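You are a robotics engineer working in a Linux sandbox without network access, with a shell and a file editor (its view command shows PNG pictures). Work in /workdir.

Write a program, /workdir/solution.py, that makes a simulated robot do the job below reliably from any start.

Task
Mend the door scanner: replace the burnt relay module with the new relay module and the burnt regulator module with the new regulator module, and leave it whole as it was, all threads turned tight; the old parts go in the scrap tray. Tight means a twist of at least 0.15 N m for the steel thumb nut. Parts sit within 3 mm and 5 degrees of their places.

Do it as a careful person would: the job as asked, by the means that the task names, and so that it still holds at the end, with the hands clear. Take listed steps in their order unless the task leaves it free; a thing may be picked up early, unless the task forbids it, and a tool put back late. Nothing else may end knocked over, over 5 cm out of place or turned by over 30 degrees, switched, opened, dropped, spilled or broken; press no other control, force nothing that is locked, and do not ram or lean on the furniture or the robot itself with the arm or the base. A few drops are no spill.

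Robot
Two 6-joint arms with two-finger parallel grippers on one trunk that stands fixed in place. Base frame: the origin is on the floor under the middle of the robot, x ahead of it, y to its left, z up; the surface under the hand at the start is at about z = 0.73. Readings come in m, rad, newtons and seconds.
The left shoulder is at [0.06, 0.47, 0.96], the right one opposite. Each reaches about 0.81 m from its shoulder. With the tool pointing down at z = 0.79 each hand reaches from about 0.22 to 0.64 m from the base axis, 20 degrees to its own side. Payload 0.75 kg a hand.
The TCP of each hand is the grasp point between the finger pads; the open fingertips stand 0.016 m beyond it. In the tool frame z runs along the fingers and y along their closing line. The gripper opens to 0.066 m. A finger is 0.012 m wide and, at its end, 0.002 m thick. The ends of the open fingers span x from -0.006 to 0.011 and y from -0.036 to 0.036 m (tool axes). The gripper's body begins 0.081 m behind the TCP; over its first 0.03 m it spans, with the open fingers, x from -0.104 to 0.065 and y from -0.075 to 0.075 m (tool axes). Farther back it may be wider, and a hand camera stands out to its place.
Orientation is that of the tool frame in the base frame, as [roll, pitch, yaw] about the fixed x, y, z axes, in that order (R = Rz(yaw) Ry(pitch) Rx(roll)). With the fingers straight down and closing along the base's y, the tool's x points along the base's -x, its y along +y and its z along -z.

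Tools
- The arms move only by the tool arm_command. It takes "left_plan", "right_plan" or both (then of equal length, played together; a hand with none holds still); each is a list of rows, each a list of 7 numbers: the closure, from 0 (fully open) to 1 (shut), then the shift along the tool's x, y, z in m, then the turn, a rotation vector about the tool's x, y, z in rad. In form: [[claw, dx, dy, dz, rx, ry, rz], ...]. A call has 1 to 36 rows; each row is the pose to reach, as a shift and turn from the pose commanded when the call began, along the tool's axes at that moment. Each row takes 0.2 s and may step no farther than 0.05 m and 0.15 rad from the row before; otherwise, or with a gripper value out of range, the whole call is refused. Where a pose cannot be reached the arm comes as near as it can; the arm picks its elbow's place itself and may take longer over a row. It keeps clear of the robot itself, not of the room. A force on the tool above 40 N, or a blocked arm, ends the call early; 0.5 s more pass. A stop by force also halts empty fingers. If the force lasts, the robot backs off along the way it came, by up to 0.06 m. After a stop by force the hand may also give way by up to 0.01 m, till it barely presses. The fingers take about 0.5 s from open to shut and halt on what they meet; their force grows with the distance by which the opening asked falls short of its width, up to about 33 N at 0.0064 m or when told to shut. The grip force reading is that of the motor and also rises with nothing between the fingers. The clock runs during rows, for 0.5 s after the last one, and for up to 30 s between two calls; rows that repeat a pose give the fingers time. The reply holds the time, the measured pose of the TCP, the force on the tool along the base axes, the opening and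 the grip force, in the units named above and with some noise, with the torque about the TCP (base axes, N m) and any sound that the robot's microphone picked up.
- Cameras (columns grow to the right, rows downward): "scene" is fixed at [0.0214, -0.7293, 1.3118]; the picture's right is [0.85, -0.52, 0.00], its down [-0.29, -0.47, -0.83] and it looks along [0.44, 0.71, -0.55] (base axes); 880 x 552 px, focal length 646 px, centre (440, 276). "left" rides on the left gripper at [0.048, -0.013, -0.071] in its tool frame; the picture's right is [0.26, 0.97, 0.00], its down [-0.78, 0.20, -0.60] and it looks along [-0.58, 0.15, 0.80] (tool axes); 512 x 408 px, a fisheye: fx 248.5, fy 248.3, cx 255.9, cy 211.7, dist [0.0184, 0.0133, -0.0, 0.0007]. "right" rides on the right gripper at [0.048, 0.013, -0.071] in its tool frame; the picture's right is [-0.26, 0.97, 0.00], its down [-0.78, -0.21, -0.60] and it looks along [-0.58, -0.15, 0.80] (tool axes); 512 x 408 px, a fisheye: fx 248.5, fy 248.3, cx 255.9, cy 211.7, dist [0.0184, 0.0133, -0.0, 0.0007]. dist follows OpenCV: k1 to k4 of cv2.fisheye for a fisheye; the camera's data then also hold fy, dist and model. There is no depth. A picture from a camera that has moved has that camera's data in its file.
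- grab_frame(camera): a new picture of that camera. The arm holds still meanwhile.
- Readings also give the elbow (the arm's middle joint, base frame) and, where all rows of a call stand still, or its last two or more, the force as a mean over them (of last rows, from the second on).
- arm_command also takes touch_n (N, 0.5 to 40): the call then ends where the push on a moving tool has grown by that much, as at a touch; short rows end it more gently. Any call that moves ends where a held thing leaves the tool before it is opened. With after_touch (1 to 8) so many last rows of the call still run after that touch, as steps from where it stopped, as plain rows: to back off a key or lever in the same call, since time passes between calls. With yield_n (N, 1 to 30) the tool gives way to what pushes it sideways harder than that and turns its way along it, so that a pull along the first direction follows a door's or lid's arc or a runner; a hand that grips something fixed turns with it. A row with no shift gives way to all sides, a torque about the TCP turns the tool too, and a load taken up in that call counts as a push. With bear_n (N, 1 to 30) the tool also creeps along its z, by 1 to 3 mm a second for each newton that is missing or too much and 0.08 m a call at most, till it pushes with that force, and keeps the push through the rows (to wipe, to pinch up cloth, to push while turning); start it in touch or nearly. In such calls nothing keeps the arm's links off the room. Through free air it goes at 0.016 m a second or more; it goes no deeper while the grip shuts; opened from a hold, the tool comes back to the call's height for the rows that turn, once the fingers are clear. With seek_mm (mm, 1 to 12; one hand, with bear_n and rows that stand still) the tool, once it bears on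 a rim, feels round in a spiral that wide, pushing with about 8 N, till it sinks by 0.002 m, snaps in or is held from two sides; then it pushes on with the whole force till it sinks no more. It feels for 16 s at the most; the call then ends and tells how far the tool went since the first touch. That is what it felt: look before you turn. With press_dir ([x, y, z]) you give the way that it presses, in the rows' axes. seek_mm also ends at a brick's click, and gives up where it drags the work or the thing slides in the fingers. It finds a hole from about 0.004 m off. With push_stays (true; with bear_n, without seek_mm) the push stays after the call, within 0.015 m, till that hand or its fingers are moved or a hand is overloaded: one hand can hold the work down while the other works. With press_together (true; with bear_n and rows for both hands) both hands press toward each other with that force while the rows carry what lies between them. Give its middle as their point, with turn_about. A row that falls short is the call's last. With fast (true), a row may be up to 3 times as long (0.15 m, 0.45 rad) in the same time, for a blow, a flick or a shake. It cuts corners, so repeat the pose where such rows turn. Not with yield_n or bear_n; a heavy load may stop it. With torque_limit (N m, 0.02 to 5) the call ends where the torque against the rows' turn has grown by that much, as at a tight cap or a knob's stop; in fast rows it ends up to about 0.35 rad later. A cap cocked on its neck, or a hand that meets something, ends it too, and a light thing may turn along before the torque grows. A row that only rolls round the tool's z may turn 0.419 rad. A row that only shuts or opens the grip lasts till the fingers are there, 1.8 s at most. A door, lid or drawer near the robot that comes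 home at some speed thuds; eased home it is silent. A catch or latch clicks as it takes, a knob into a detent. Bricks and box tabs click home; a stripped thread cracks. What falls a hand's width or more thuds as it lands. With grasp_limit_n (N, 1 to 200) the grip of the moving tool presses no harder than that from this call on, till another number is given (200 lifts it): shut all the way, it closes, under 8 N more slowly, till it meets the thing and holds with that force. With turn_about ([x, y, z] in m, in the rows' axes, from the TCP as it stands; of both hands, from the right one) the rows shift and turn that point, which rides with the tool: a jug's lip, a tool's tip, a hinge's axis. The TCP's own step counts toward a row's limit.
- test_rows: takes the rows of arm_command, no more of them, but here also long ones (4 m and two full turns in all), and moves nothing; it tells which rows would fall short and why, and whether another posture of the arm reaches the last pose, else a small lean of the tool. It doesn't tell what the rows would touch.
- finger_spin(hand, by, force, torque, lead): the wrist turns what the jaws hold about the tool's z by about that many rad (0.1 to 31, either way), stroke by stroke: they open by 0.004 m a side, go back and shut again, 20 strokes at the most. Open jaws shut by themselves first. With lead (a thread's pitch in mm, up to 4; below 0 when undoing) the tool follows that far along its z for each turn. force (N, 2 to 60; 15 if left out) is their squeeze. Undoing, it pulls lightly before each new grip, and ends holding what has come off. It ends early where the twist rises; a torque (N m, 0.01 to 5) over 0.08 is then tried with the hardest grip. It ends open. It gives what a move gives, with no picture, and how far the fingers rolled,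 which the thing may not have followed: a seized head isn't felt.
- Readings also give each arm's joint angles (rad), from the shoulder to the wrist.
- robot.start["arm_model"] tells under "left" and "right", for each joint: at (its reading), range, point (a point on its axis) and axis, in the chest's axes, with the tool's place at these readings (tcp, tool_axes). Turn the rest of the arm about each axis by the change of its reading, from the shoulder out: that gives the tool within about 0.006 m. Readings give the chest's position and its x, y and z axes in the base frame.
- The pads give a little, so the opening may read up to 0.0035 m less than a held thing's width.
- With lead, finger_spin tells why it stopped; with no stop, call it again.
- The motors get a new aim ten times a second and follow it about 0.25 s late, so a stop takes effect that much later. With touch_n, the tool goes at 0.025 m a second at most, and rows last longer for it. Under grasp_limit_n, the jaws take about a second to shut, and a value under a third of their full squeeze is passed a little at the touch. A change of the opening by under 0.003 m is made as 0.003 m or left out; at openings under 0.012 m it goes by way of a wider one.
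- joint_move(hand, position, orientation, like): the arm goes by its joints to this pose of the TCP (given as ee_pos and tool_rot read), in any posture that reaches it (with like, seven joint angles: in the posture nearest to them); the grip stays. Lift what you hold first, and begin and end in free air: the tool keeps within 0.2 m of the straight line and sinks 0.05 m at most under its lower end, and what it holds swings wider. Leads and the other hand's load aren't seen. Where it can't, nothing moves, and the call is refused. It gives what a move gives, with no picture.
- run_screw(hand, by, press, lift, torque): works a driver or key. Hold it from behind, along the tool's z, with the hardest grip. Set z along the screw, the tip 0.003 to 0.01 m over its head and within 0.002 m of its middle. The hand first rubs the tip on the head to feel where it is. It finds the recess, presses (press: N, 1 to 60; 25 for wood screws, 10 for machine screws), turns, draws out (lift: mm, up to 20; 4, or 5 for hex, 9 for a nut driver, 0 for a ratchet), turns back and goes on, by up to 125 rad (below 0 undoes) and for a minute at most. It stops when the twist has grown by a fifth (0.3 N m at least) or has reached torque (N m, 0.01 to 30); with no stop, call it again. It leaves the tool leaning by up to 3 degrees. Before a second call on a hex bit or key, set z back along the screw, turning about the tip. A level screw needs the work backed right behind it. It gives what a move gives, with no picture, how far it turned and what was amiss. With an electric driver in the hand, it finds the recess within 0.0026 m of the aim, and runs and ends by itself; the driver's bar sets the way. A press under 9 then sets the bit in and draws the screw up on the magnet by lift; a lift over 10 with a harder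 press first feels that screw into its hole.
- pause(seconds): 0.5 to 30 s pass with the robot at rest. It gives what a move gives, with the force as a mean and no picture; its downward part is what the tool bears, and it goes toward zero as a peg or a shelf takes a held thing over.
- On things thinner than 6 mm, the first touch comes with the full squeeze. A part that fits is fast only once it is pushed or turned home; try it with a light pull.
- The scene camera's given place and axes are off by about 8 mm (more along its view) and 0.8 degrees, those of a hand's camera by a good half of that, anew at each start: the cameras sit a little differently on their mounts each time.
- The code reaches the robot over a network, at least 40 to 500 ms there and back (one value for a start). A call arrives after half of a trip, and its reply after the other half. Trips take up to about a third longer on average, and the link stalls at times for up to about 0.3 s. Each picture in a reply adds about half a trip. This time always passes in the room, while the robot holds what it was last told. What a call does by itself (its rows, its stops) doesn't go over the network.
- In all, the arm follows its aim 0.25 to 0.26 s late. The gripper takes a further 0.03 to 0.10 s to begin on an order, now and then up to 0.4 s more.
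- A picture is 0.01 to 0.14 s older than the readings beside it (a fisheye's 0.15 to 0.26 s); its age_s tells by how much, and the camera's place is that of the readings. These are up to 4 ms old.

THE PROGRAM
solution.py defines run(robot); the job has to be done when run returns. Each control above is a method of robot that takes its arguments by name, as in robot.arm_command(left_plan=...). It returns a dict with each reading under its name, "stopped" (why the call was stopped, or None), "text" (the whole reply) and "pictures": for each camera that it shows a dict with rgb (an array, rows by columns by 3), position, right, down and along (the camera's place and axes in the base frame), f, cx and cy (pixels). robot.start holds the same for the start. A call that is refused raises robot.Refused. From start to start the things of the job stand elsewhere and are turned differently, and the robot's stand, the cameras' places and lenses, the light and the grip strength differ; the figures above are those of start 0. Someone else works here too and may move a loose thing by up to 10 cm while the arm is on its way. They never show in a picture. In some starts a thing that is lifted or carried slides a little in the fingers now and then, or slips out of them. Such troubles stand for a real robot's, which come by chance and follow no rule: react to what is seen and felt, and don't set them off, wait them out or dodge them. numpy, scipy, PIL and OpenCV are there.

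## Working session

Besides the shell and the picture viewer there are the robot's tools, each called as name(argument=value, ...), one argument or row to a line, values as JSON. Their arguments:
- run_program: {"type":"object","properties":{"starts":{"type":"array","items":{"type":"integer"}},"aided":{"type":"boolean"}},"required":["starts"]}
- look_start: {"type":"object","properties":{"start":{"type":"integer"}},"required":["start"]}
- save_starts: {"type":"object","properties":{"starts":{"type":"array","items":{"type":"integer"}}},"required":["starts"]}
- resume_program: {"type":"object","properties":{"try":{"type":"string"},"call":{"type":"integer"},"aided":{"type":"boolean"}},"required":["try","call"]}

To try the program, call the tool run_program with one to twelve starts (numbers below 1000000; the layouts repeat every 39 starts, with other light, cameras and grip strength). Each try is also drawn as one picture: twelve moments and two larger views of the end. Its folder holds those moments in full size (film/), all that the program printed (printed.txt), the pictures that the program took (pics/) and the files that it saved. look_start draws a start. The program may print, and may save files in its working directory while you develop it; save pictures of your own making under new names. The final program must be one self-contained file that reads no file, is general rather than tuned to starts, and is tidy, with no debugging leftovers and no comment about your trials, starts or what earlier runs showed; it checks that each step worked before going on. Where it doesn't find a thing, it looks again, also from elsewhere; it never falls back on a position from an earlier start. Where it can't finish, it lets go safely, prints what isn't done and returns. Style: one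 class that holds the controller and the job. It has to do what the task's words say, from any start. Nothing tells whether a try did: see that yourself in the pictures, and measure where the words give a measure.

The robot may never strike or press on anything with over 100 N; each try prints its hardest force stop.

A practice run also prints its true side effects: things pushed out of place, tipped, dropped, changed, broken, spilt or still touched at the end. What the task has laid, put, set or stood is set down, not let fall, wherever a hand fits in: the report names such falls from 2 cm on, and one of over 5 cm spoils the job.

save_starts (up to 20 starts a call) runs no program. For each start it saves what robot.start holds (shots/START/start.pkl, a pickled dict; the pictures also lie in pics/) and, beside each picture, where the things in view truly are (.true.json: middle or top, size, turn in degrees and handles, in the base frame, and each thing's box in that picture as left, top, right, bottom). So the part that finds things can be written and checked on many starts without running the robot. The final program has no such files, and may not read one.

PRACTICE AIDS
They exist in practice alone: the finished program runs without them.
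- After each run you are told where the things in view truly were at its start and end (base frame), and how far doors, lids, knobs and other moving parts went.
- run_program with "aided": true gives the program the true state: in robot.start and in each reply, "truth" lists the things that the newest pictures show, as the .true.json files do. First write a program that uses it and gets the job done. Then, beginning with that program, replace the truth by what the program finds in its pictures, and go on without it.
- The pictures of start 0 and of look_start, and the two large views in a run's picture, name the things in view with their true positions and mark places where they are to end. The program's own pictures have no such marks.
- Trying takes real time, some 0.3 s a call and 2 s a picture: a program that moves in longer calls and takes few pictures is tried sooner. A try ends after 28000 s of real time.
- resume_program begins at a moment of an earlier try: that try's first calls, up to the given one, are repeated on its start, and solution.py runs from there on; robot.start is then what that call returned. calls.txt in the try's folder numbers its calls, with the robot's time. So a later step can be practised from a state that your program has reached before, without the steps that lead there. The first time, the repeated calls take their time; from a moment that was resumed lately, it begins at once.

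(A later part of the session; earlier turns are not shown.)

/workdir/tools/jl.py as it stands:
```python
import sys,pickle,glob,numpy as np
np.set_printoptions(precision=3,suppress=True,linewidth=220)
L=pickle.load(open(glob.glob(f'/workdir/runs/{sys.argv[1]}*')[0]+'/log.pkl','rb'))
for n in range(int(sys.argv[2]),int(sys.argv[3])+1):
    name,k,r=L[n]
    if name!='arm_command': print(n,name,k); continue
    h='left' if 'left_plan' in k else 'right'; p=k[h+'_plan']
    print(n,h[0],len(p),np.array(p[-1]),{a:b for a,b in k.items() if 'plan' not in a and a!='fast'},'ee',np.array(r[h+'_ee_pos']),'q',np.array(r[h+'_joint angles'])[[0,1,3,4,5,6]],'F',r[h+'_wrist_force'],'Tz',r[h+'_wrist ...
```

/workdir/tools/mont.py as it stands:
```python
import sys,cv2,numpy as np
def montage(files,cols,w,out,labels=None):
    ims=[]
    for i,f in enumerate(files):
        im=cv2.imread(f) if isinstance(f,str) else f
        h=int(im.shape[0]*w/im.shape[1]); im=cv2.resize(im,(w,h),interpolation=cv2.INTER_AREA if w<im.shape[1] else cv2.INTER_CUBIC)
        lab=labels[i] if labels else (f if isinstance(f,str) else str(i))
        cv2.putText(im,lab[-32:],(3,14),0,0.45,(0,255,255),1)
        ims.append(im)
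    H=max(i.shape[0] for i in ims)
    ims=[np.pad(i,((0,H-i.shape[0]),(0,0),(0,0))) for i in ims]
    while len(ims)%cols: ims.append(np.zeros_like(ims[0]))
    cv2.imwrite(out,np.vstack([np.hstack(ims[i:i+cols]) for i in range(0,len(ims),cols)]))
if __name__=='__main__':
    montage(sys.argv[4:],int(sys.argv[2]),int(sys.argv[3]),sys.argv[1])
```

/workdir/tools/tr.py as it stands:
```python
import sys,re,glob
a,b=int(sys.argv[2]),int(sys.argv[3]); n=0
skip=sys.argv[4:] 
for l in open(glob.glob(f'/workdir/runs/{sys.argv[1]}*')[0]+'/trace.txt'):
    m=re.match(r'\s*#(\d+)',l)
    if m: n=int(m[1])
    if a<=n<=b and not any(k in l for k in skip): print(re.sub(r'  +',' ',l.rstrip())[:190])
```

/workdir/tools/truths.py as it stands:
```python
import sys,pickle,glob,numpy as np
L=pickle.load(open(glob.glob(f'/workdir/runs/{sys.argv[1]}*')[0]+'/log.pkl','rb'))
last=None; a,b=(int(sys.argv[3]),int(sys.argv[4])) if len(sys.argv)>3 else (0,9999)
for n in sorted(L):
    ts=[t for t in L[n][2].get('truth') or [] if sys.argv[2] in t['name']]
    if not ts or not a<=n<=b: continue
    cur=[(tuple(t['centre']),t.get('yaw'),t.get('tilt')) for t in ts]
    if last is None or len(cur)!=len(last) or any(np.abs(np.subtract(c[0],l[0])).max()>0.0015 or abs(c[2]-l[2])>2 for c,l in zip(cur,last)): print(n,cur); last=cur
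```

View /workdir/view/m1.png

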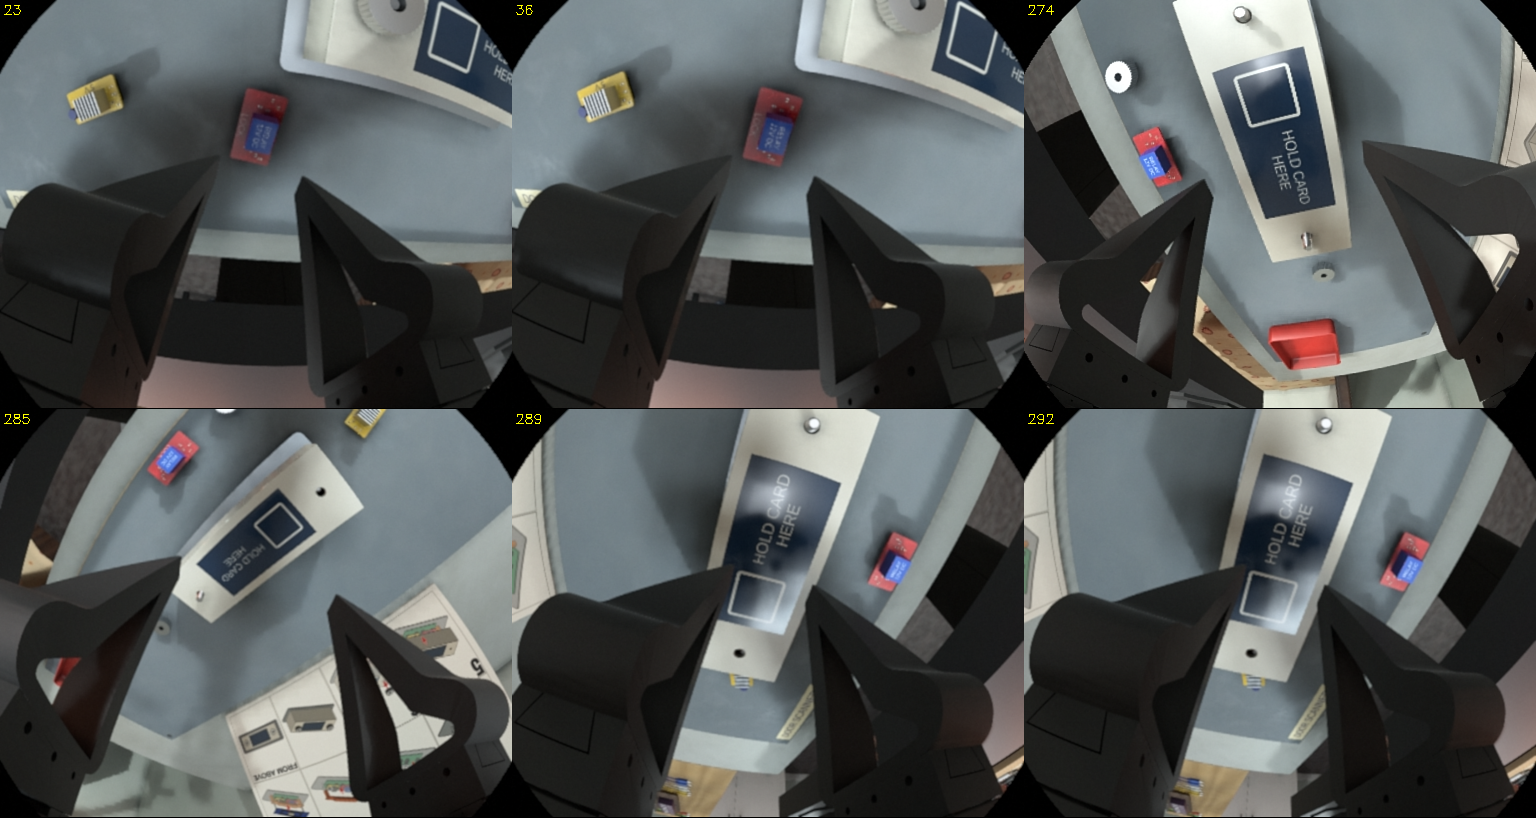

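```bash
cd /workdir && python3 tools/tr.py 029_start30 675 720 settle | head -50; python3 tools/truths.py 029_start30 nut 200 900 | tail -22; echo;  python3 tools/truths.py 029_start31 clamp 200 900 | tail; python3 tools/tr.py 029_start31 470 500 settle | head -40
```

```text
#678 grip l 40 () -> 40.5
#679 ===== STEP 17 screw_on ['right nut'] t=1115
#680 pick right right nut (0.0,0.0,-737.0|0.0,t0.0)
#682 see r right nut: NO 0.05 d[-0. -0. -0.][-0. 0. -0.] (373.3,-171.4,0.0|42.2,t0.0) err[-97.7 34.6 0. ] dyaw 167.2 tilt 0
#682 see r right nut: NO 0.03 d[ 3.2 14.2 0. ][ 0. -0. 0.] (373.3,-171.4,0.0|42.2,t0.0) err[-97.7 34.6 0. ] dyaw 167.2 tilt 0
Trouble: the right nut isn't where it was
#682 free_hands
#683 grip r 42 () -> 42.0
#685 seek [array([ 0.4, -0.2, 0.7])]
#685 look_over right [ 0.4 -0.2 0.7] 0.17 0
#687 match right nut 0.86 (466.3,-203.8,-1.7|0.0,t0.4)
#687 match right nut 0.00 (419.7,-301.5,0.0|0.0,t0.0)
#687 match right nut 0.00 (421.0,-425.1,0.0|0.0,t0.0)
#687 see r right nut: ok 0.86 d[-0.2 0. -0.5][ 0.4 2.4 -0. ] (465.3,-203.7,-0.5|-0.0,t2.4) err[-5.4 2.3 -0.5] dyaw 125.0 tilt 0
#687 pick right right nut (0.0,0.0,-737.0|0.0,t0.0)
#689 see r right nut: ok 0.88 d[ 0.2 -0.3 0.3][-0.7 0.3 -0. ] (465.5,-203.9,-0.2|32.1,t0.7) err[-5.5 2.1 -0.2] dyaw 157.1 tilt 0
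#691 see r right nut: ok 0.92 d[ 0.2 -0.1 0.1][-0.3 -0.7 -0.1] (465.7,-204.0,-0.1|32.1,t1.1) err[-5.4 2.1 -0.1] dyaw 157.1 tilt 0
#696 grip r 0 () -> 21.3
#696 slip_on right right nut (0.0,-66.0,-681.0|-148.5,t0.0)
#700 see r right nut: ok 0.84 d[-1.2 -0.6 0.5][ 0. -0.2 0. ] (374.0,-69.6,91.5|-148.8,t0.5) err[-5.1 4.4 0.5] dyaw 158.2 tilt 1
#700 see r scanner: ok 0.65 d[-1. 1.3 -0.2][-0. -0. -0.4] (372.6,-0.9,0.0|-0.6,t0.0) err[-4.4 5.1 0.5] dyaw 0.4 tilt 0
#702 see r right nut: ok 0.83 d[0.1 0. 0.1][ 0.1 -0.1 0. ] (371.1,-67.6,79.4|-149.2,t0.4) err[-4.9 4.5 0.4] dyaw 157.8 tilt 1
#702 see r scanner: ok 0.69 d[ 0.1 0.1 -0.1][-0. -0.1 -0.1] (372.6,-0.7,0.0|-0.7,t0.0) err[-4.4 5.3 0.5] dyaw 0.3 tilt 0
#708 see r right nut: ok 0.88 d[-0. -0. -0.1][ 0.1 -0.1 0. ] (372.6,-65.4,71.0|-149.4,t0.2) err[-5.4 4.6 0.1] dyaw 157.6 tilt 1
#708 see r scanner: ok 0.68 d[-0.1 0.1 -0.1][-0. -0.1 0. ] (372.5,-0.7,0.0|-0.7,t0.0) err[-4.5 5.3 0.5] dyaw 0.3 tilt 0
#717 see r right nut: ok 0.87 d[-0. -0. -0.1][ 0.1 -0.1 0. ] (371.6,-66.1,70.1|-149.2,t0.3) err[-5.4 3.9 0.1] dyaw 157.8 tilt 1
#717 see r scanner: ok 0.67 d[ 0.1 0.1 -0. ][-0. -0.1 0. ] (372.5,-0.6,0.0|-0.7,t0.0) err[-4.5 5.4 0.5] dyaw 0.3 tilt 0
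618 [((0.378, 0.06, 0.813), 148.0, 0), ((0.379, -0.175, 0.748), 145.0, 0)]
634 [((0.378, 0.06, 0.811), 81.0, 0), ((0.379, -0.175, 0.748), 145.0, 0)]
653 [((0.378, 0.06, 0.809), 156.0, 0), ((0.379, -0.175, 0.748), 145.0, 0)]
681 [((0.378, 0.06, 0.808), -61.0, 0), ((0.466, -0.204, 0.748), 145.0, 0)]
682 [((0.378, 0.06, 0.808), -61.0, 0), ((0.471, -0.206, 0.748), 145.0, 0)]
697 [((0.378, 0.06, 0.808), -61.0, 0), ((0.47, -0.208, 0.827), 145.0, 1)]
698 [((0.378, 0.06, 0.808), -61.0, 0), ((0.409, -0.121, 0.835), -101.0, 1)]
699 [((0.378, 0.06, 0.808), -61.0, 0), ((0.379, -0.074, 0.839), -37.0, 1)]
701 [((0.378, 0.06, 0.808), -61.0, 0), ((0.376, -0.072, 0.827), -37.0, 1)]
703 [((0.378, 0.06, 0.808), -61.0, 0), ((0.379, -0.071, 0.821), -37.0, 1)]
704 [((0.378, 0.06, 0.808), -61.0, 0), ((0.377, -0.071, 0.82), -37.0, 1)]
710 [((0.378, 0.06, 0.808), -61.0, 0), ((0.377, -0.069, 0.821), -37.0, 1)]
716 [((0.378, 0.06, 0.808), -61.0, 0), ((0.377, -0.07, 0.818), -37.0, 1)]
718 [((0.378, 0.06, 0.808), -61.0, 0), ((0.378, -0.07, 0.822), -37.0, 1)]
720 [((0.378, 0.06, 0.808), -61.0, 0), ((0.377, -0.072, 0.815), -37.0, 2)]
723 [((0.378, 0.06, 0.808), -61.0, 0), ((0.377, -0.072, 0.813), 145.0, 0)]
741 [((0.378, 0.06, 0.808), -60.0, 0), ((0.379, -0.072, 0.811), 73.0, 0)]
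759 [((0.378, 0.06, 0.808), -60.0, 0), ((0.379, -0.072, 0.809), 145.0, 0)]
800 [((0.378, 0.06, 0.808), -60.0, 0), ((0.377, -0.072, 0.808), -62.0, 0)]
801 [((0.378, 0.06, 0.813), -60.0, 1), ((0.377, -0.072, 0.814), -62.0, 1)]
802 [((0.471, 0.004, 0.82), -60.0, 0), ((0.47, -0.128, 0.819), -62.0, 0)]
804 [((0.47, 0.003, 0.808), -61.0, 1), ((0.468, -0.129, 0.809), -62.0, 1)]

253 [((0.368, 0.0, 0.766), -89.0, 0)]
289 [((0.367, -0.001, 0.839), -89.0, 1)]
290 [((0.262, -0.131, 0.845), -91.0, 1)]
292 [((0.265, -0.132, 0.761), -91.0, 1)]
363 [((0.263, -0.132, 0.761), -90.0, 2)]
366 [((0.237, -0.136, 0.747), -93.0, 125)]
#470 grip l 32 () -> 31.9
#471 ===== STEP 13 put_on ['clamp'] t=733
#474 pick right clamp (0.0,0.0,-713.0|0.0,t0.0)
#476 see r clamp: NO 0.0 d[ 0.1 -0. 0. ][-0. -0. -0.] (265.6,-131.8,0.0|-0.0,t0.0) err[28.6 4.2 13.5] dyaw 3.0 tilt 125
#476 see r clamp: NO 0.13 d[-11.5 -8. -0. ][-0. 0. 3.7] (265.6,-131.8,0.0|-0.0,t0.0) err[28.6 4.2 13.5] dyaw 3.0 tilt 125
Trouble: the clamp isn't where it was
#476 free_hands
#477 grip r 37 () -> 37.0
#479 seek [array([ 0.3, -0.1, 0.7])]
#479 look_over right [ 0.3 -0.1 0.7] 0.17 0
#481 match clamp 0.23 (226.7,-138.3,-0.9|-2.1,t0.2)
#481 match clamp 0.22 (311.8,-331.5,2.3|88.6,t1.6)
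#481 match clamp 0.24 (225.0,-189.1,-0.0|-2.1,t0.3)
#481 look_over left [0.4 0.2] 0.17 0
#484 match clamp 0.16 (244.5,-81.8,6.8|-7.4,t0.9)
#484 match clamp 0.27 (239.8,-122.8,-0.3|-4.3,t0.2)
#484 match clamp 0.07 (248.6,-13.9,-6.2|3.1,t0.6)
#484 look_over right [ 0.4 -0.2] 0.17 0
#487 match clamp 0.10 (248.2,-71.6,0.5|-0.4,t0.2)
#487 match clamp 0.20 (237.7,-138.9,-1.8|-9.4,t0.6)
#487 match clamp 0.01 (375.4,-350.5,-0.1|29.8,t0.1)
#487 look_over left [0.4 0.3] 0.17 0
#490 match clamp 0.12 (411.0,471.4,1.3|-89.2,t0.5)
#490 look_over right [ 0.4 -0.3] 0.17 0
#493 match clamp 0.25 (238.7,-168.3,0.8|0.7,t0.0)
#493 match clamp 0.23 (241.8,-127.5,-2.3|-4.3,t1.0)
#493 match clamp 0.22 (372.0,-417.0,14.1|0.3,t1.8)
#493 look_over left [0.5 0.2] 0.17 0
#496 match clamp 0.19 (543.5,452.3,2.0|-89.3,t0.2)
#496 match clamp 0.21 (375.4,-0.7,3.1|1.9,t0.7)
#496 look_over right [ 0.5 -0.2] 0.17 0
#499 look_over left [0.3 0.1] 0.17 0
```

View /workdir/runs/029_start30/film.png

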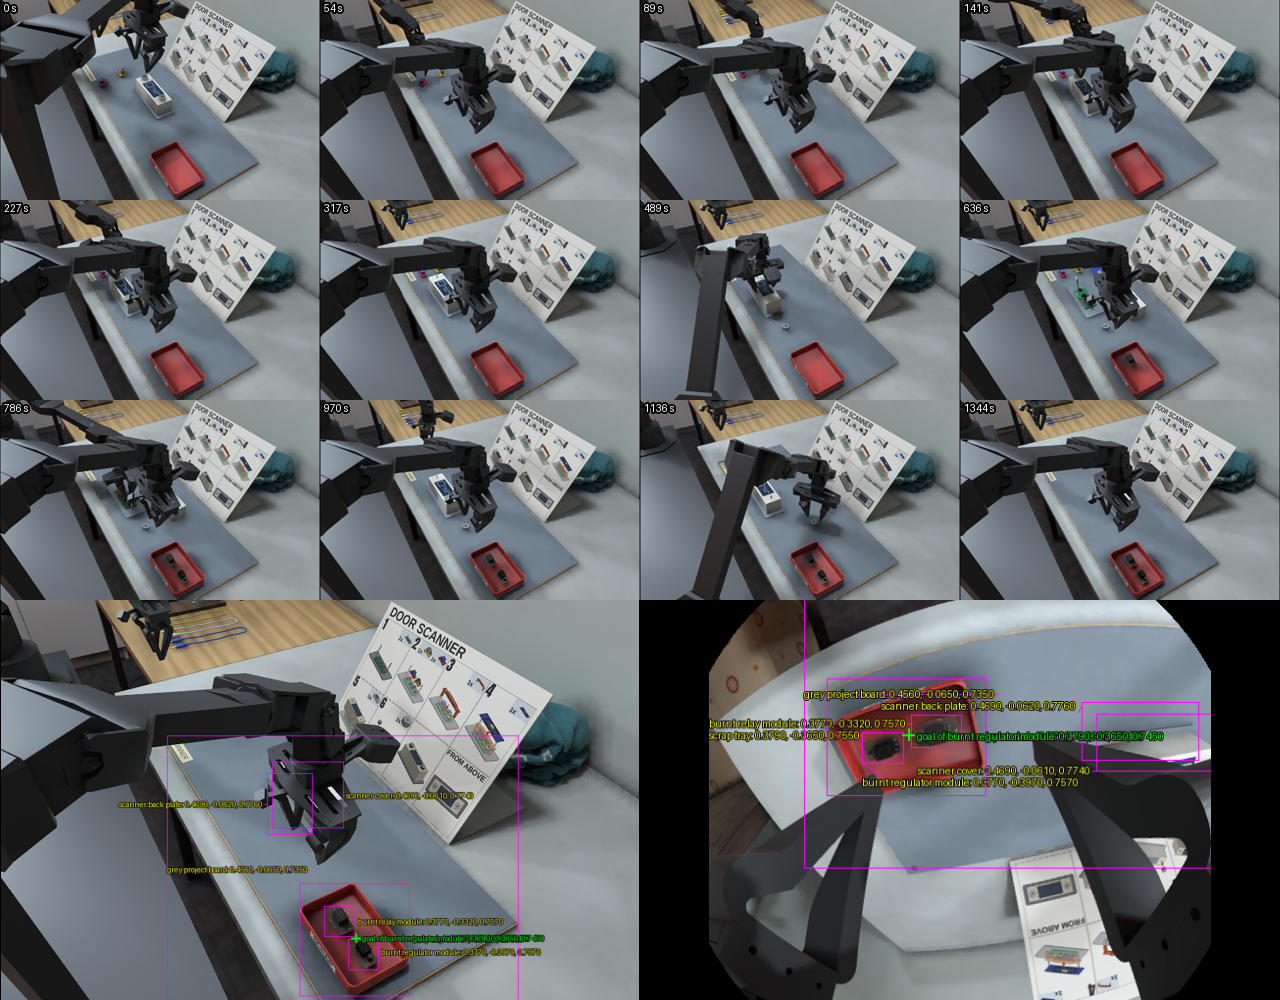

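```bash
cd /workdir && python3 tools/tr.py 029_start31 330 375 | head -60; python3 tools/jl.py 029_start31 355 368; python3 tools/truths.py 029_start31 "new relay" 0 400;  python3 tools/rp.py 029_start31 3 294 352 358 360 368 481
```

```text
#330 grip r 32 () -> 32.5
#334 ===== STEP 10 plug_in ['new relay'] t=547
#334 inspect new relay
#334 look_over left [0.3 0. 0.7] 0.07 0
#337 see l new relay: NO 0.01 d[ 0. -0.1 -0.1][ 0. -0.1 0. ] (266.9,8.9,-1.0|-157.7,t0.3) err[-27. 60.9 -1.1] dyaw -2.7 tilt 0
#337 see l new relay: NO 0.24 d[ 6.2 -15.5 0.5][-0.6 -0.2 2.1] (266.9,8.9,-1.0|-157.7,t0.3) err[-27. 60.9 -1.1] dyaw -2.7 tilt 0
Trouble: the new relay isn't where it was
#337 free_hands
#338 grip l 66 () -> 65.8
#340 seek [array([0.3, 0. , 0.7])]
#340 look_over left [0.3 0. 0.7] 0.17 0
#342 match new relay 0.82 (294.0,-52.9,1.3|-154.1,t0.6)
#342 match new relay 0.66 (294.0,-53.0,1.0|25.7,t0.4)
#342 match new relay 0.24 (280.8,-22.4,0.3|-158.7,t0.1)
#342 match new relay 0.22 (281.2,-22.1,0.5|19.7,t0.1)
#342 match new relay 0.10 (282.8,-54.4,7.9|-31.0,t0.9)
#342 match new relay 0.07 (278.3,-54.5,1.3|150.3,t0.3)
#342 see l new relay: ok 0.82 d[-0.5 0.8 1.8][ 0.9 0.7 -0.1] (293.8,-52.6,1.8|-154.2,t1.1) err[-0.1 -0.8 1.7] dyaw 0.8 tilt 0
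#342 inspect new relay
#342 look_over right [ 0.3 -0.1 0.7] 0.07 0
#345 see r new relay: ok 0.74 d[ 0.5 -0.8 -0.9][-0.7 -0.9 0.3] (294.3,-53.4,0.9|-153.9,t0.3) err[ 0.3 -1.4 0.8] dyaw 1.1 tilt 0
#345 match new relay 0.73 (294.4,-53.4,0.8|-153.9,t0.5)
#345 match new relay 0.62 (294.2,-53.5,1.1|26.1,t0.5)
#345 pick right new relay (2.0,0.0,-728.3|90.0,t8.6)
#347 see r new relay: ok 0.92 d[-0.4 0.3 0.2][-0. 0.2 0.1] (294.0,-53.1,1.0|-153.9,t0.1) err[-0.1 -1.1 0.9] dyaw 1.1 tilt 0
#349 see r new relay: ok 0.87 d[-0.3 -0.4 0.1][-0. 0. 0.] (293.7,-53.4,1.1|-153.8,t0.1) err[-0.3 -1.4 1. ] dyaw 1.2 tilt 0
#357 settle r 8 calls miss[-3.7 -1.9 -5. ][-1.4 0.3 0.6]
#365 settle r 8 calls miss[-2.3 -0.2 -3.1][-0.7 -0.2 0.5]
#366 grip r 0 () -> 14.3
#366 wiggle_in right new relay
#370 see r new relay: ok 0.81 d[-0. -0.9 2.1][-0.2 0.1 -0.3] (358.7,22.4,57.5|2.3,t2.8) err[ 0.1 -1.2 -0.6] dyaw 1.3 tilt 3
#370 see r scanner: ok 0.63 d[-0.8 -0.3 0.2][-0. -0. 0.] (368.0,-1.3,0.0|1.8,t0.0) err[ 1. -1.3 0.5] dyaw 0.8 tilt 0
#372 see r new relay: ok 0.57 d[ 0. -0.2 0.4][-0.1 0.1 -0.1] (363.7,23.5,19.3|2.1,t1.2) err[-0.2 -2.2 0.2] dyaw 1.1 tilt 1
#372 see r scanner: ok 0.7 d[-0.5 -0.6 0.3][-0.1 -0. 0. ] (367.5,-1.8,0.0|1.9,t0.0) err[ 0.5 -1.8 0.5] dyaw 0.9 tilt 0
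355 r 2 [ 0.479 -0.    -0.002  0.002  0.006 -0.003  0.002] {} ee [ 0.3   -0.059  0.779] q [ 1.091  0.728  1.433 -0.129  1.072  2.321] F [8.4, 10.5, 16.7] Tz -0.07 w 0.0325 
356 r 2 [ 0.479 -0.    -0.002  0.002  0.004 -0.002 -0.004] {} ee [ 0.299 -0.059  0.779] q [ 1.089  0.728  1.435 -0.124  1.073  2.321] F [6.1, 5.9, 16.8] Tz -0.05 w 0.0322 
357 r 2 [ 0.479  0.    -0.001  0.002  0.005 -0.001 -0.003] {} ee [ 0.299 -0.059  0.779] q [ 1.089  0.728  1.435 -0.122  1.073  2.32 ] F [8.1, 8.2, 18.0] Tz -0.1 w 0.0322 
358 r 3 [ 0.479  0.003  0.005 -0.    -0.013 -0.009 -0.004] {} ee [ 0.301 -0.059  0.776] q [ 1.089  0.745  1.414 -0.131  1.089  2.318] F [4.0, 0.3, 17.4] Tz -0.12 w 0.0328 
359 r 2 [ 0.479 -0.001 -0.006  0.006  0.018  0.002 -0.001] {} ee [ 0.301 -0.059  0.775] q [ 1.087  0.745  1.419 -0.127  1.079  2.313] F [9.2, 9.5, 19.1] Tz -0.02 w 0.0325 
360 r 2 [ 0.479 -0.001 -0.003  0.001  0.01  -0.005  0.001] {} ee [ 0.301 -0.059  0.775] q [ 1.087  0.744  1.422 -0.127  1.075  2.313] F [11.0, 11.7, 19.9] Tz -0.1 w 0.0322 
361 r 2 [ 0.479  0.    -0.002  0.001  0.004 -0.002 -0.001] {} ee [ 0.3   -0.06   0.774] q [ 1.087  0.744  1.424 -0.126  1.077  2.321] F [10.5, 12.2, 19.9] Tz -0.16 w 0.0319 
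362 r 2 [ 0.479  0.    -0.002  0.001  0.003 -0.003 -0.009] {} ee [ 0.3   -0.06   0.774] q [ 1.087  0.744  1.426 -0.124  1.077  2.313] F [12.1, 13.1, 21.7] Tz -0.1 w 0.0319 
363 r 2 [ 0.479  0.    -0.001  0.001  0.003 -0.001  0.004] {} ee [ 0.299 -0.06   0.774] q [ 1.089  0.74   1.429 -0.124  1.075  2.32 ] F [12.8, 15.3, 22.2] Tz -0.15 w 0.0319 
364 r 2 [ 0.479  0.    -0.001  0.001  0.002 -0.002 -0.007] {} ee [ 0.298 -0.061  0.774] q [ 1.089  0.74   1.431 -0.12   1.077  2.32 ] F [10.4, 10.1, 23.1] Tz -0.17 w 0.0316 
365 r 2 [ 0.479  0.002  0.003 -0.001 -0.011  0.003 -0.005] {} ee [ 0.298 -0.061  0.774] q [ 1.089  0.74   1.431 -0.119  1.08   2.318] F [5.8, 3.9, 22.3] Tz -0.16 w 0.0322 
366 r 2 [ 1.  0. -0. -0.  0.  0.  0.] {'grasp_limit_n': 200} ee [ 0.294 -0.064  0.768] q [ 1.094  0.75   1.436 -0.126  1.082  2.313] F [4.9, 2.8, 20.0] Tz 0.01 w 0.0143 
367 r 10 [ 1.    -0.011 -0.004 -0.087 -0.015  0.016 -0.009] {} ee [ 0.273 -0.071  0.822] q [ 1.124  0.651  1.426 -0.099  1.264  2.281] F [0.5, 0.0, -3.7] Tz 0.06 w 0.0143 
368 r 7 [ 1.     0.023  0.077  0.007 -0.161  0.123 -1.703] {} ee [ 0.331 -0.013  0.818] q [1.025 0.824 1.098 0.031 1.281 0.428] F [-5.1, -7.2, 0.7] Tz -0.02 w 0.0143 
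0 [((0.267, 0.012, 0.753), 111.0, 0)]
336 [((0.294, -0.052, 0.753), 115.0, 0)]
366 [((0.292, -0.054, 0.753), 115.0, 0)]
367 [((0.269, -0.062, 0.807), 116.0, 4)]
368 [((0.322, -0.008, 0.804), -146.0, 11)]
369 [((0.359, 0.024, 0.81), -89.0, 3)]
371 [((0.364, 0.026, 0.772), -89.0, 1)]
373 [((0.368, 0.029, 0.775), -89.0, 1)]
374 [((0.367, 0.028, 0.771), -89.0, 0)]
375 [((0.369, 0.03, 0.776), -89.0, 1)]
376 [((0.367, 0.028, 0.77), -89.0, 0)]
377 [((0.367, 0.029, 0.775), -89.0, 1)]
378 [((0.368, 0.029, 0.772), -89.0, 1)]
379 [((0.368, 0.03, 0.775), -89.0, 1)]
380 [((0.368, 0.028, 0.773), -89.0, 0)]
381 [((0.368, 0.029, 0.771), -89.0, 0)]
384 [((0.366, 0.027, 0.767), -89.0, 0)]
386 [((0.367, 0.028, 0.764), -89.0, 0)]
```

View /workdir/view/m1.png

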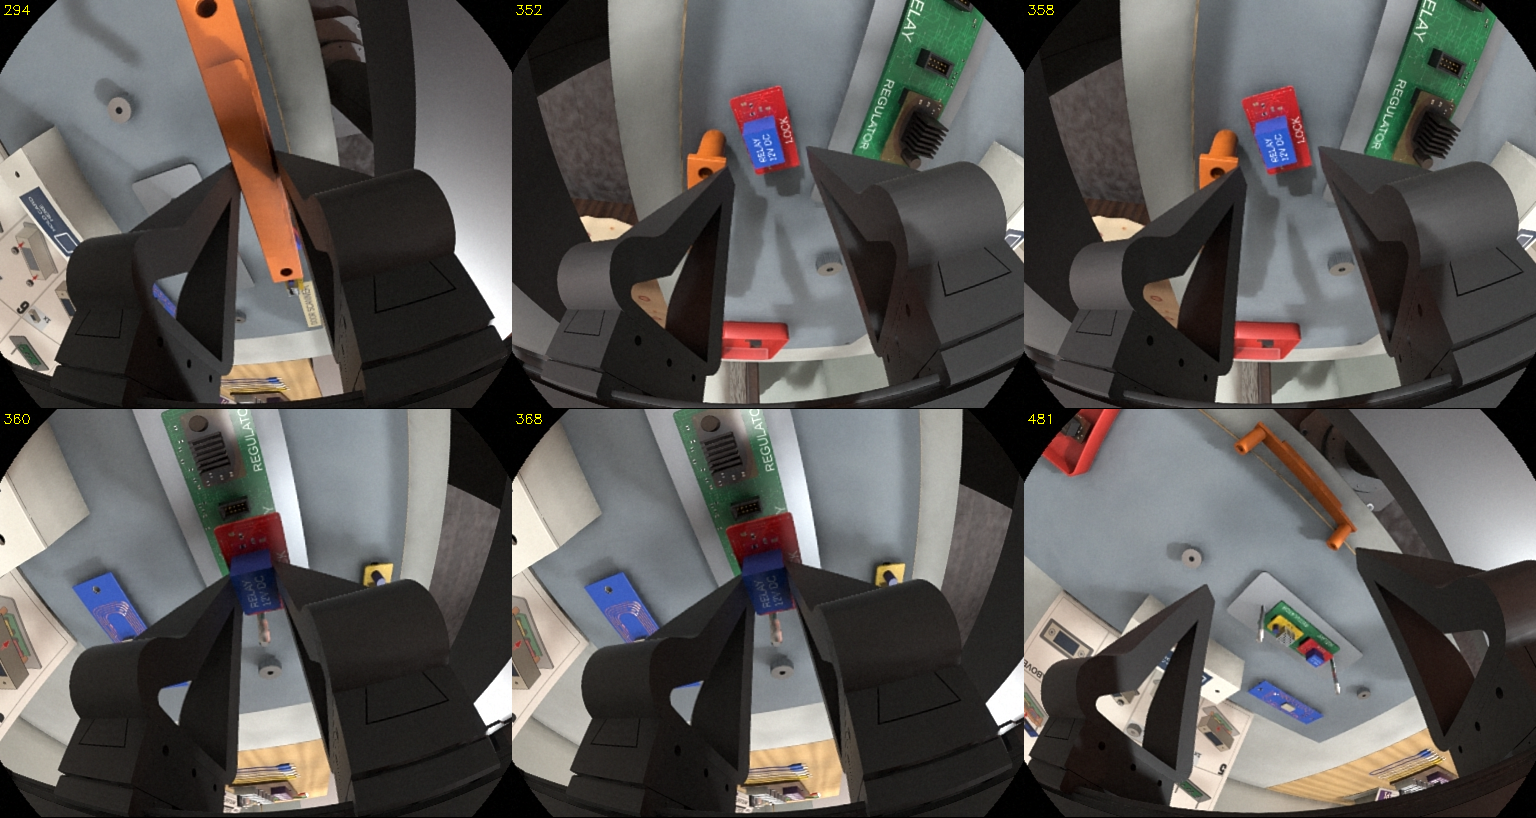

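run_program(
  starts=[32,33,34,35,36,37,38],
  aided=true,
)

```text
start 32: the program ran to its end; ended at 1172 s after 715 calls; force stops 0; side effects: none; picture: runs/030_start32/film.png
truly, at the start (base frame, m): scanner cover middle [0.468, 0.035, 0.774], turned -90.0 degrees; new relay module middle [0.303, 0.198, 0.753], turned -108.0 degrees; new regulator module middle [0.431, 0.261, 0.753], turned 154.0 degrees; steel thumb nut middle [0.468, 0.101, 0.808], turned -90.0 degrees; steel thumb nut middle [0.468, -0.031, 0.808], turned -90.0 degrees; door scrap top [0.379, -0.265, 0.745], turned -90.0 degrees; scanner back plate middle [0.468, 0.035, 0.776], turned -90.0 degrees; grey project board middle [0.456, 0.035, 0.735], turned -90.0 degrees; scrap tray middle [0.379, -0.265, 0.755], turned -90.0 degrees
truly, at the end (base frame, m): scanner cover middle [0.468, 0.033, 0.774], turned -91.0 degrees; steel thumb nut middle [0.469, 0.1, 0.808], turned -68.0 degrees; steel thumb nut middle [0.468, -0.032, 0.808], turned -63.0 degrees; burnt relay module middle [0.379, -0.232, 0.757], turned -90.0 degrees; burnt regulator module middle [0.379, -0.297, 0.757], turned -90.0 degrees; door scrap top [0.379, -0.265, 0.745], turned -90.0 degrees; scrap tray middle [0.379, -0.265, 0.755], turned -90.0 degrees; scanner back plate middle [0.469, 0.034, 0.776], turned -90.0 degrees; grey project board middle [0.456, 0.035, 0.735], turned -90.0 degrees
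SUMMARY
#487 Trouble: the cover isn't where it was
#715 The scanner is mended.
END calls 715 time 1172.4 cpu 46.788739143

start 33: the program ran to its end; ended at 1230 s after 805 calls; force stops 0; side effects: none; picture: runs/030_start33/film.png
truly, at the start (base frame, m): scanner cover middle [0.418, -0.015, 0.774], turned -90.0 degrees; new relay module middle [0.36, 0.161, 0.753], turned -160.0 degrees; new regulator module middle [0.398, 0.288, 0.753], turned 180.0 degrees; steel thumb nut middle [0.418, 0.051, 0.808], turned -90.0 degrees; steel thumb nut middle [0.418, -0.081, 0.808], turned -90.0 degrees; door scrap top [0.329, -0.315, 0.745], turned -90.0 degrees; scanner back plate middle [0.418, -0.015, 0.776], turned -90.0 degrees; grey project board middle [0.406, -0.015, 0.735], turned -90.0 degrees; leaflet middle [0.678, -0.01, 0.863], turned -90.0 degrees; scrap tray middle [0.329, -0.315, 0.755], turned -90.0 degrees
truly, at the end (base frame, m): scanner cover middle [0.422, -0.016, 0.774], turned -89.0 degrees; steel thumb nut middle [0.42, 0.05, 0.808], turned -60.0 degrees; steel thumb nut middle [0.423, -0.082, 0.808], turned -64.0 degrees; burnt relay module middle [0.328, -0.28, 0.757], turned -90.0 degrees; burnt regulator module middle [0.328, -0.346, 0.757], turned -90.0 degrees; door scrap top [0.328, -0.315, 0.745], turned -90.0 degrees; scrap tray middle [0.328, -0.315, 0.755], turned -90.0 degrees; scanner back plate middle [0.421, -0.016, 0.776], turned -89.0 degrees; grey project board middle [0.406, -0.015, 0.735], turned -90.0 degrees
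SUMMARY
#261 Trouble: the right hand was stopped: stopped in row 6 (right hand): the held thing left the tool; the commanded pose is now the measured one
#339 Trouble: the fingers missed the burnt relay
#517 Trouble: the coil board isn't where it was
#805 The scanner is mended.
END calls 805 time 1230.1 cpu 47.270570615

start 34: the program ran to its end; ended at 1136 s after 772 calls; force stops 0; side effects: none; picture: runs/030_start34/film.png
truly, at the start (base frame, m): scanner cover middle [0.468, 0.035, 0.774], turned -90.0 degrees; new relay module middle [0.332, 0.159, 0.753], turned -153.0 degrees; new regulator module middle [0.445, 0.284, 0.753], turned 143.0 degrees; steel thumb nut middle [0.468, 0.101, 0.808], turned -90.0 degrees; steel thumb nut middle [0.468, -0.031, 0.808], turned -90.0 degrees; door scrap top [0.379, -0.265, 0.745], turned -90.0 degrees; scrap tray middle [0.379, -0.265, 0.755], turned -90.0 degrees; scanner back plate middle [0.468, 0.035, 0.776], turned -90.0 degrees; grey project board middle [0.456, 0.035, 0.735], turned -90.0 degrees
truly, at the end (base frame, m): scanner cover middle [0.468, 0.032, 0.774], turned -90.0 degrees; steel thumb nut middle [0.468, 0.099, 0.808], turned -68.0 degrees; steel thumb nut middle [0.467, -0.033, 0.808], turned -65.0 degrees; burnt relay module middle [0.38, -0.229, 0.757], turned -90.0 degrees; burnt regulator module middle [0.379, -0.295, 0.757], turned -90.0 degrees; door scrap top [0.379, -0.265, 0.745], turned -90.0 degrees; scrap tray middle [0.379, -0.265, 0.755], turned -90.0 degrees; scanner back plate middle [0.467, 0.033, 0.776], turned -90.0 degrees; grey project board middle [0.456, 0.035, 0.735], turned -90.0 degrees
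SUMMARY
#772 The scanner is mended.
END calls 772 time 1135.9 cpu 47.649678163000004

start 35: the program ran to its end; ended at 1171 s after 754 calls; force stops 0; side effects: none; picture: runs/030_start35/film.png
truly, at the start (base frame, m): scanner cover middle [0.518, 0.085, 0.774], turned -90.0 degrees; new relay module middle [0.401, 0.283, 0.753], turned -73.0 degrees; new regulator module middle [0.379, 0.381, 0.753], turned 117.0 degrees; steel thumb nut middle [0.518, 0.151, 0.808], turned -90.0 degrees; steel thumb nut middle [0.518, 0.019, 0.808], turned -90.0 degrees; door scrap top [0.429, -0.215, 0.745], turned -90.0 degrees; scrap tray middle [0.429, -0.215, 0.755], turned -90.0 degrees; scanner back plate middle [0.518, 0.085, 0.776], turned -90.0 degrees; grey project board middle [0.506, 0.085, 0.735], turned -90.0 degrees
truly, at the end (base frame, m): scanner cover middle [0.519, 0.085, 0.774], turned -89.0 degrees; steel thumb nut middle [0.518, 0.151, 0.808], turned -75.0 degrees; steel thumb nut middle [0.52, 0.019, 0.808], turned -67.0 degrees; burnt relay module middle [0.432, -0.182, 0.757], turned -91.0 degrees; burnt regulator module middle [0.432, -0.246, 0.757], turned -90.0 degrees; door scrap top [0.429, -0.215, 0.745], turned -90.0 degrees; scrap tray middle [0.429, -0.215, 0.755], turned -90.0 degrees; grey project board middle [0.506, 0.085, 0.735], turned -90.0 degrees; scanner back plate middle [0.519, 0.085, 0.776], turned -89.0 degrees
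SUMMARY
#754 The scanner is mended.
END calls 754 time 1170.6 cpu 44.228998014

start 36: the program ran to its end; ended at 1416 s after 907 calls; force stops 0; side effects: none; picture: runs/030_start36/film.png
truly, at the start (base frame, m): scanner cover middle [0.419, -0.065, 0.774], turned -90.0 degrees; new relay module middle [0.332, 0.018, 0.753], turned 13.0 degrees; new regulator module middle [0.376, 0.252, 0.753], turned 79.0 degrees; steel thumb nut middle [0.418, 0.001, 0.808], turned -90.0 degrees; steel thumb nut middle [0.419, -0.131, 0.808], turned -90.0 degrees; door scrap top [0.329, -0.365, 0.745], turned -90.0 degrees; scrap tray middle [0.329, -0.365, 0.755], turned -90.0 degrees; scanner back plate middle [0.419, -0.065, 0.776], turned -90.0 degrees; grey project board middle [0.406, -0.065, 0.735], turned -90.0 degrees; leaflet middle [0.681, -0.077, 0.863], turned -90.0 degrees
truly, at the end (base frame, m): scanner cover middle [0.417, -0.063, 0.774], turned -90.0 degrees; steel thumb nut middle [0.418, 0.003, 0.808], turned -64.0 degrees; steel thumb nut middle [0.418, -0.129, 0.808], turned -81.0 degrees; burnt relay module middle [0.331, -0.33, 0.757], turned -90.0 degrees; burnt regulator module middle [0.332, -0.396, 0.757], turned -90.0 degrees; door scrap top [0.329, -0.365, 0.745], turned -90.0 degrees; scrap tray middle [0.329, -0.365, 0.755], turned -90.0 degrees; scanner back plate middle [0.418, -0.063, 0.776], turned -90.0 degrees; grey project board middle [0.406, -0.065, 0.735], turned -90.0 degrees; leaflet middle [0.681, -0.077, 0.863], turned -90.0 degrees; blue plug middle [0.424, 0.692, 0.736], turned 90.0 degrees
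SUMMARY
#777 Trouble: the right nut isn't where it was
#907 The scanner is mended.
END calls 907 time 1415.5 cpu 55.936477880999995

start 37: the program ran to its end; ended at 1177 s after 763 calls; force stops 0; side effects: none; picture: runs/030_start37/film.png
truly, at the start (base frame, m): scanner cover middle [0.418, -0.015, 0.774], turned -90.0 degrees; new relay module middle [0.393, 0.115, 0.753], turned 166.0 degrees; new regulator module middle [0.297, 0.284, 0.753], turned 172.0 degrees; steel thumb nut middle [0.418, 0.051, 0.808], turned -90.0 degrees; steel thumb nut middle [0.418, -0.081, 0.808], turned -90.0 degrees; door scrap top [0.329, -0.315, 0.745], turned -90.0 degrees; scanner back plate middle [0.418, -0.015, 0.776], turned -90.0 degrees; scrap tray middle [0.329, -0.315, 0.755], turned -90.0 degrees; grey project board middle [0.406, -0.015, 0.735], turned -90.0 degrees; leaflet middle [0.683, -0.013, 0.863], turned -92.0 degrees
truly, at the end (base frame, m): scanner cover middle [0.421, -0.016, 0.774], turned -88.0 degrees; steel thumb nut middle [0.419, 0.049, 0.808], turned -56.0 degrees; steel thumb nut middle [0.422, -0.083, 0.808], turned -64.0 degrees; burnt relay module middle [0.328, -0.282, 0.757], turned -90.0 degrees; burnt regulator module middle [0.33, -0.346, 0.757], turned -90.0 degrees; door scrap top [0.328, -0.315, 0.745], turned -90.0 degrees; scrap tray middle [0.328, -0.315, 0.755], turned -90.0 degrees; scanner back plate middle [0.42, -0.017, 0.776], turned -88.0 degrees; grey project board middle [0.406, -0.015, 0.735], turned -90.0 degrees
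SUMMARY
#763 The scanner is mended.
END calls 763 time 1176.6 cpu 58.938928272

start 38: the program ran to its end; ended at 1234 s after 817 calls; force stops 0; side effects: none; picture: runs/030_start38/film.png
truly, at the start (base frame, m): scanner cover middle [0.419, -0.015, 0.774], turned -90.0 degrees; new relay module middle [0.35, 0.161, 0.753], turned -113.0 degrees; new regulator module middle [0.316, 0.314, 0.753], turned -92.0 degrees; steel thumb nut middle [0.418, 0.051, 0.808], turned -90.0 degrees; steel thumb nut middle [0.419, -0.081, 0.808], turned -90.0 degrees; door scrap top [0.329, -0.315, 0.745], turned -90.0 degrees; scrap tray middle [0.329, -0.315, 0.755], turned -90.0 degrees; scanner back plate middle [0.419, -0.015, 0.776], turned -90.0 degrees; grey project board middle [0.406, -0.015, 0.735], turned -90.0 degrees; leaflet middle [0.676, -0.015, 0.863], turned -90.0 degrees
truly, at the end (base frame, m): scanner cover middle [0.421, -0.018, 0.774], turned -89.0 degrees; steel thumb nut middle [0.42, 0.048, 0.808], turned -71.0 degrees; steel thumb nut middle [0.423, -0.084, 0.808], turned -70.0 degrees; burnt relay module middle [0.329, -0.281, 0.757], turned -90.0 degrees; burnt regulator module middle [0.328, -0.348, 0.757], turned -90.0 degrees; door scrap top [0.329, -0.315, 0.745], turned -90.0 degrees; scrap tray middle [0.329, -0.315, 0.755], turned -90.0 degrees; scanner back plate middle [0.421, -0.018, 0.776], turned -89.0 degrees; grey project board middle [0.406, -0.015, 0.735], turned -90.0 degrees
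SUMMARY
#516 Trouble: the coil board isn't where it was
#817 The scanner is mended.
END calls 817 time 1233.8 cpu 59.33327456
```

```bash
cd /workdir && cat tools/who.py; python3 tools/who.py 026 027 028 029 030 2>&1 | tail -60; for r in 029_start29:308:318 030_start33:255:263 030_start33:325:340; do IFS=: read a b c <<< "$r"; python3 tools/tr.py $a $b $c; echo; done
```

```text
import sys,pickle,glob,numpy as np
np.set_printoptions(precision=3,suppress=True)
for d in sorted(sum((glob.glob(f'/workdir/runs/{p}*') for p in sys.argv[1:]),[])):
    L=pickle.load(open(d+'/log.pkl','rb')); last={}; hist=[]
    for n in sorted(L):
        r=L[n][2]
        if 'left_ee_pos' in r: hist.append((n,np.array(r['left_ee_pos']),np.array(r['right_ee_pos'])))
        for t in r.get('truth') or []:
            if 'yaw' not in t or 'centre' not in t or 'nut' in t['name']: continue
            c=np.array(t['centre']); k=t['name']
            if k in last:
                n0,c0,y0=last[k]; dist=np.linalg.norm((c-c0)[:2])
                near=[min(np.linalg.norm(a-c0),np.linalg.norm(b-c0)) for m,a,b in hist if n0<=m<=n]
                if 0.03<dist<0.11 and abs(c[2]-c0[2])<0.013 and c[2]<0.775 and min(near,default=1)>0.03 and 'plate' not in k: print(d[-11:],k,n0,n,c0,'->',c,'turn',t['yaw']-y0,'tilt',t['tilt'],'nearest',np.array(near[-4:]))
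            last[k]=(n,c,t['yaw'])
Traceback (most recent call last):
  File "/workdir/tools/who.py", line 4, in <module>
    L=pickle.load(open(d+'/log.pkl','rb')); last={}; hist=[]
                  ~~~~^^^^^^^^^^^^^^^^^^^
FileNotFoundError: [Errno 2] No such file or directory: '/workdir/runs/026_start23/log.pkl'
#308 settle l 4 calls miss[-0.1 0.3 -1.3][-0.1 0. 0.1]
#309 settle l 1 calls miss[ 0.3 -0.3 -0.5][-0. 0.2 0.1]
#310 grip l 0 () -> 12.9
#310 set_down left coil board (398.8,237.6,0.0|0.0,t0.0)
#313 see l coil board: ok 0.73 d[ 0. -0.6 0.5][-0. -0.1 -0. ] (397.9,233.6,86.0|0.1,t0.7) err[0.8 3.7 1.1] dyaw 0.1 tilt 1
 #314 STOPPED stopped in row 6 (left hand): the held thing left the tool; the commanded pose is now the measured one
Trouble: the left hand was stopped: stopped in row 6 (left hand): the held thing left the tool; the commanded pose is now the measured one
#314 free_hands
#315 grip l 18 () -> 18.0
#317 seek [array([0.4, 0.2, 0.7])]
#317 look_over left [0.4 0.2 0.7] 0.17 0

#258 settle r 6 calls miss[-0.1 0. 0.7][-0.3 -0.1 -0.3]
#259 grip r 0 () -> 57.3
#259 set_down right cover (492.6,-99.8,0.0|0.0,t0.0)
 #261 STOPPED stopped in row 6 (right hand): the held thing left the tool; the commanded pose is now the measured one
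Trouble: the right hand was stopped: stopped in row 6 (right hand): the held thing left the tool; the commanded pose is now the measured one
#261 free_hands
#262 grip r 18 () -> 17.9

#331 settle r 8 calls miss[ 1.3 -1.7 -0.3][ 0. 0.3 -0.1]
#338 settle r 7 calls miss[-2.2 5.1 7. ][ 0.8 -0.1 -0.1]
#339 grip r 0 () -> 25.0
Trouble: the fingers missed the burnt relay
#339 free_hands
#340 grip r 43 () -> 42.9
```

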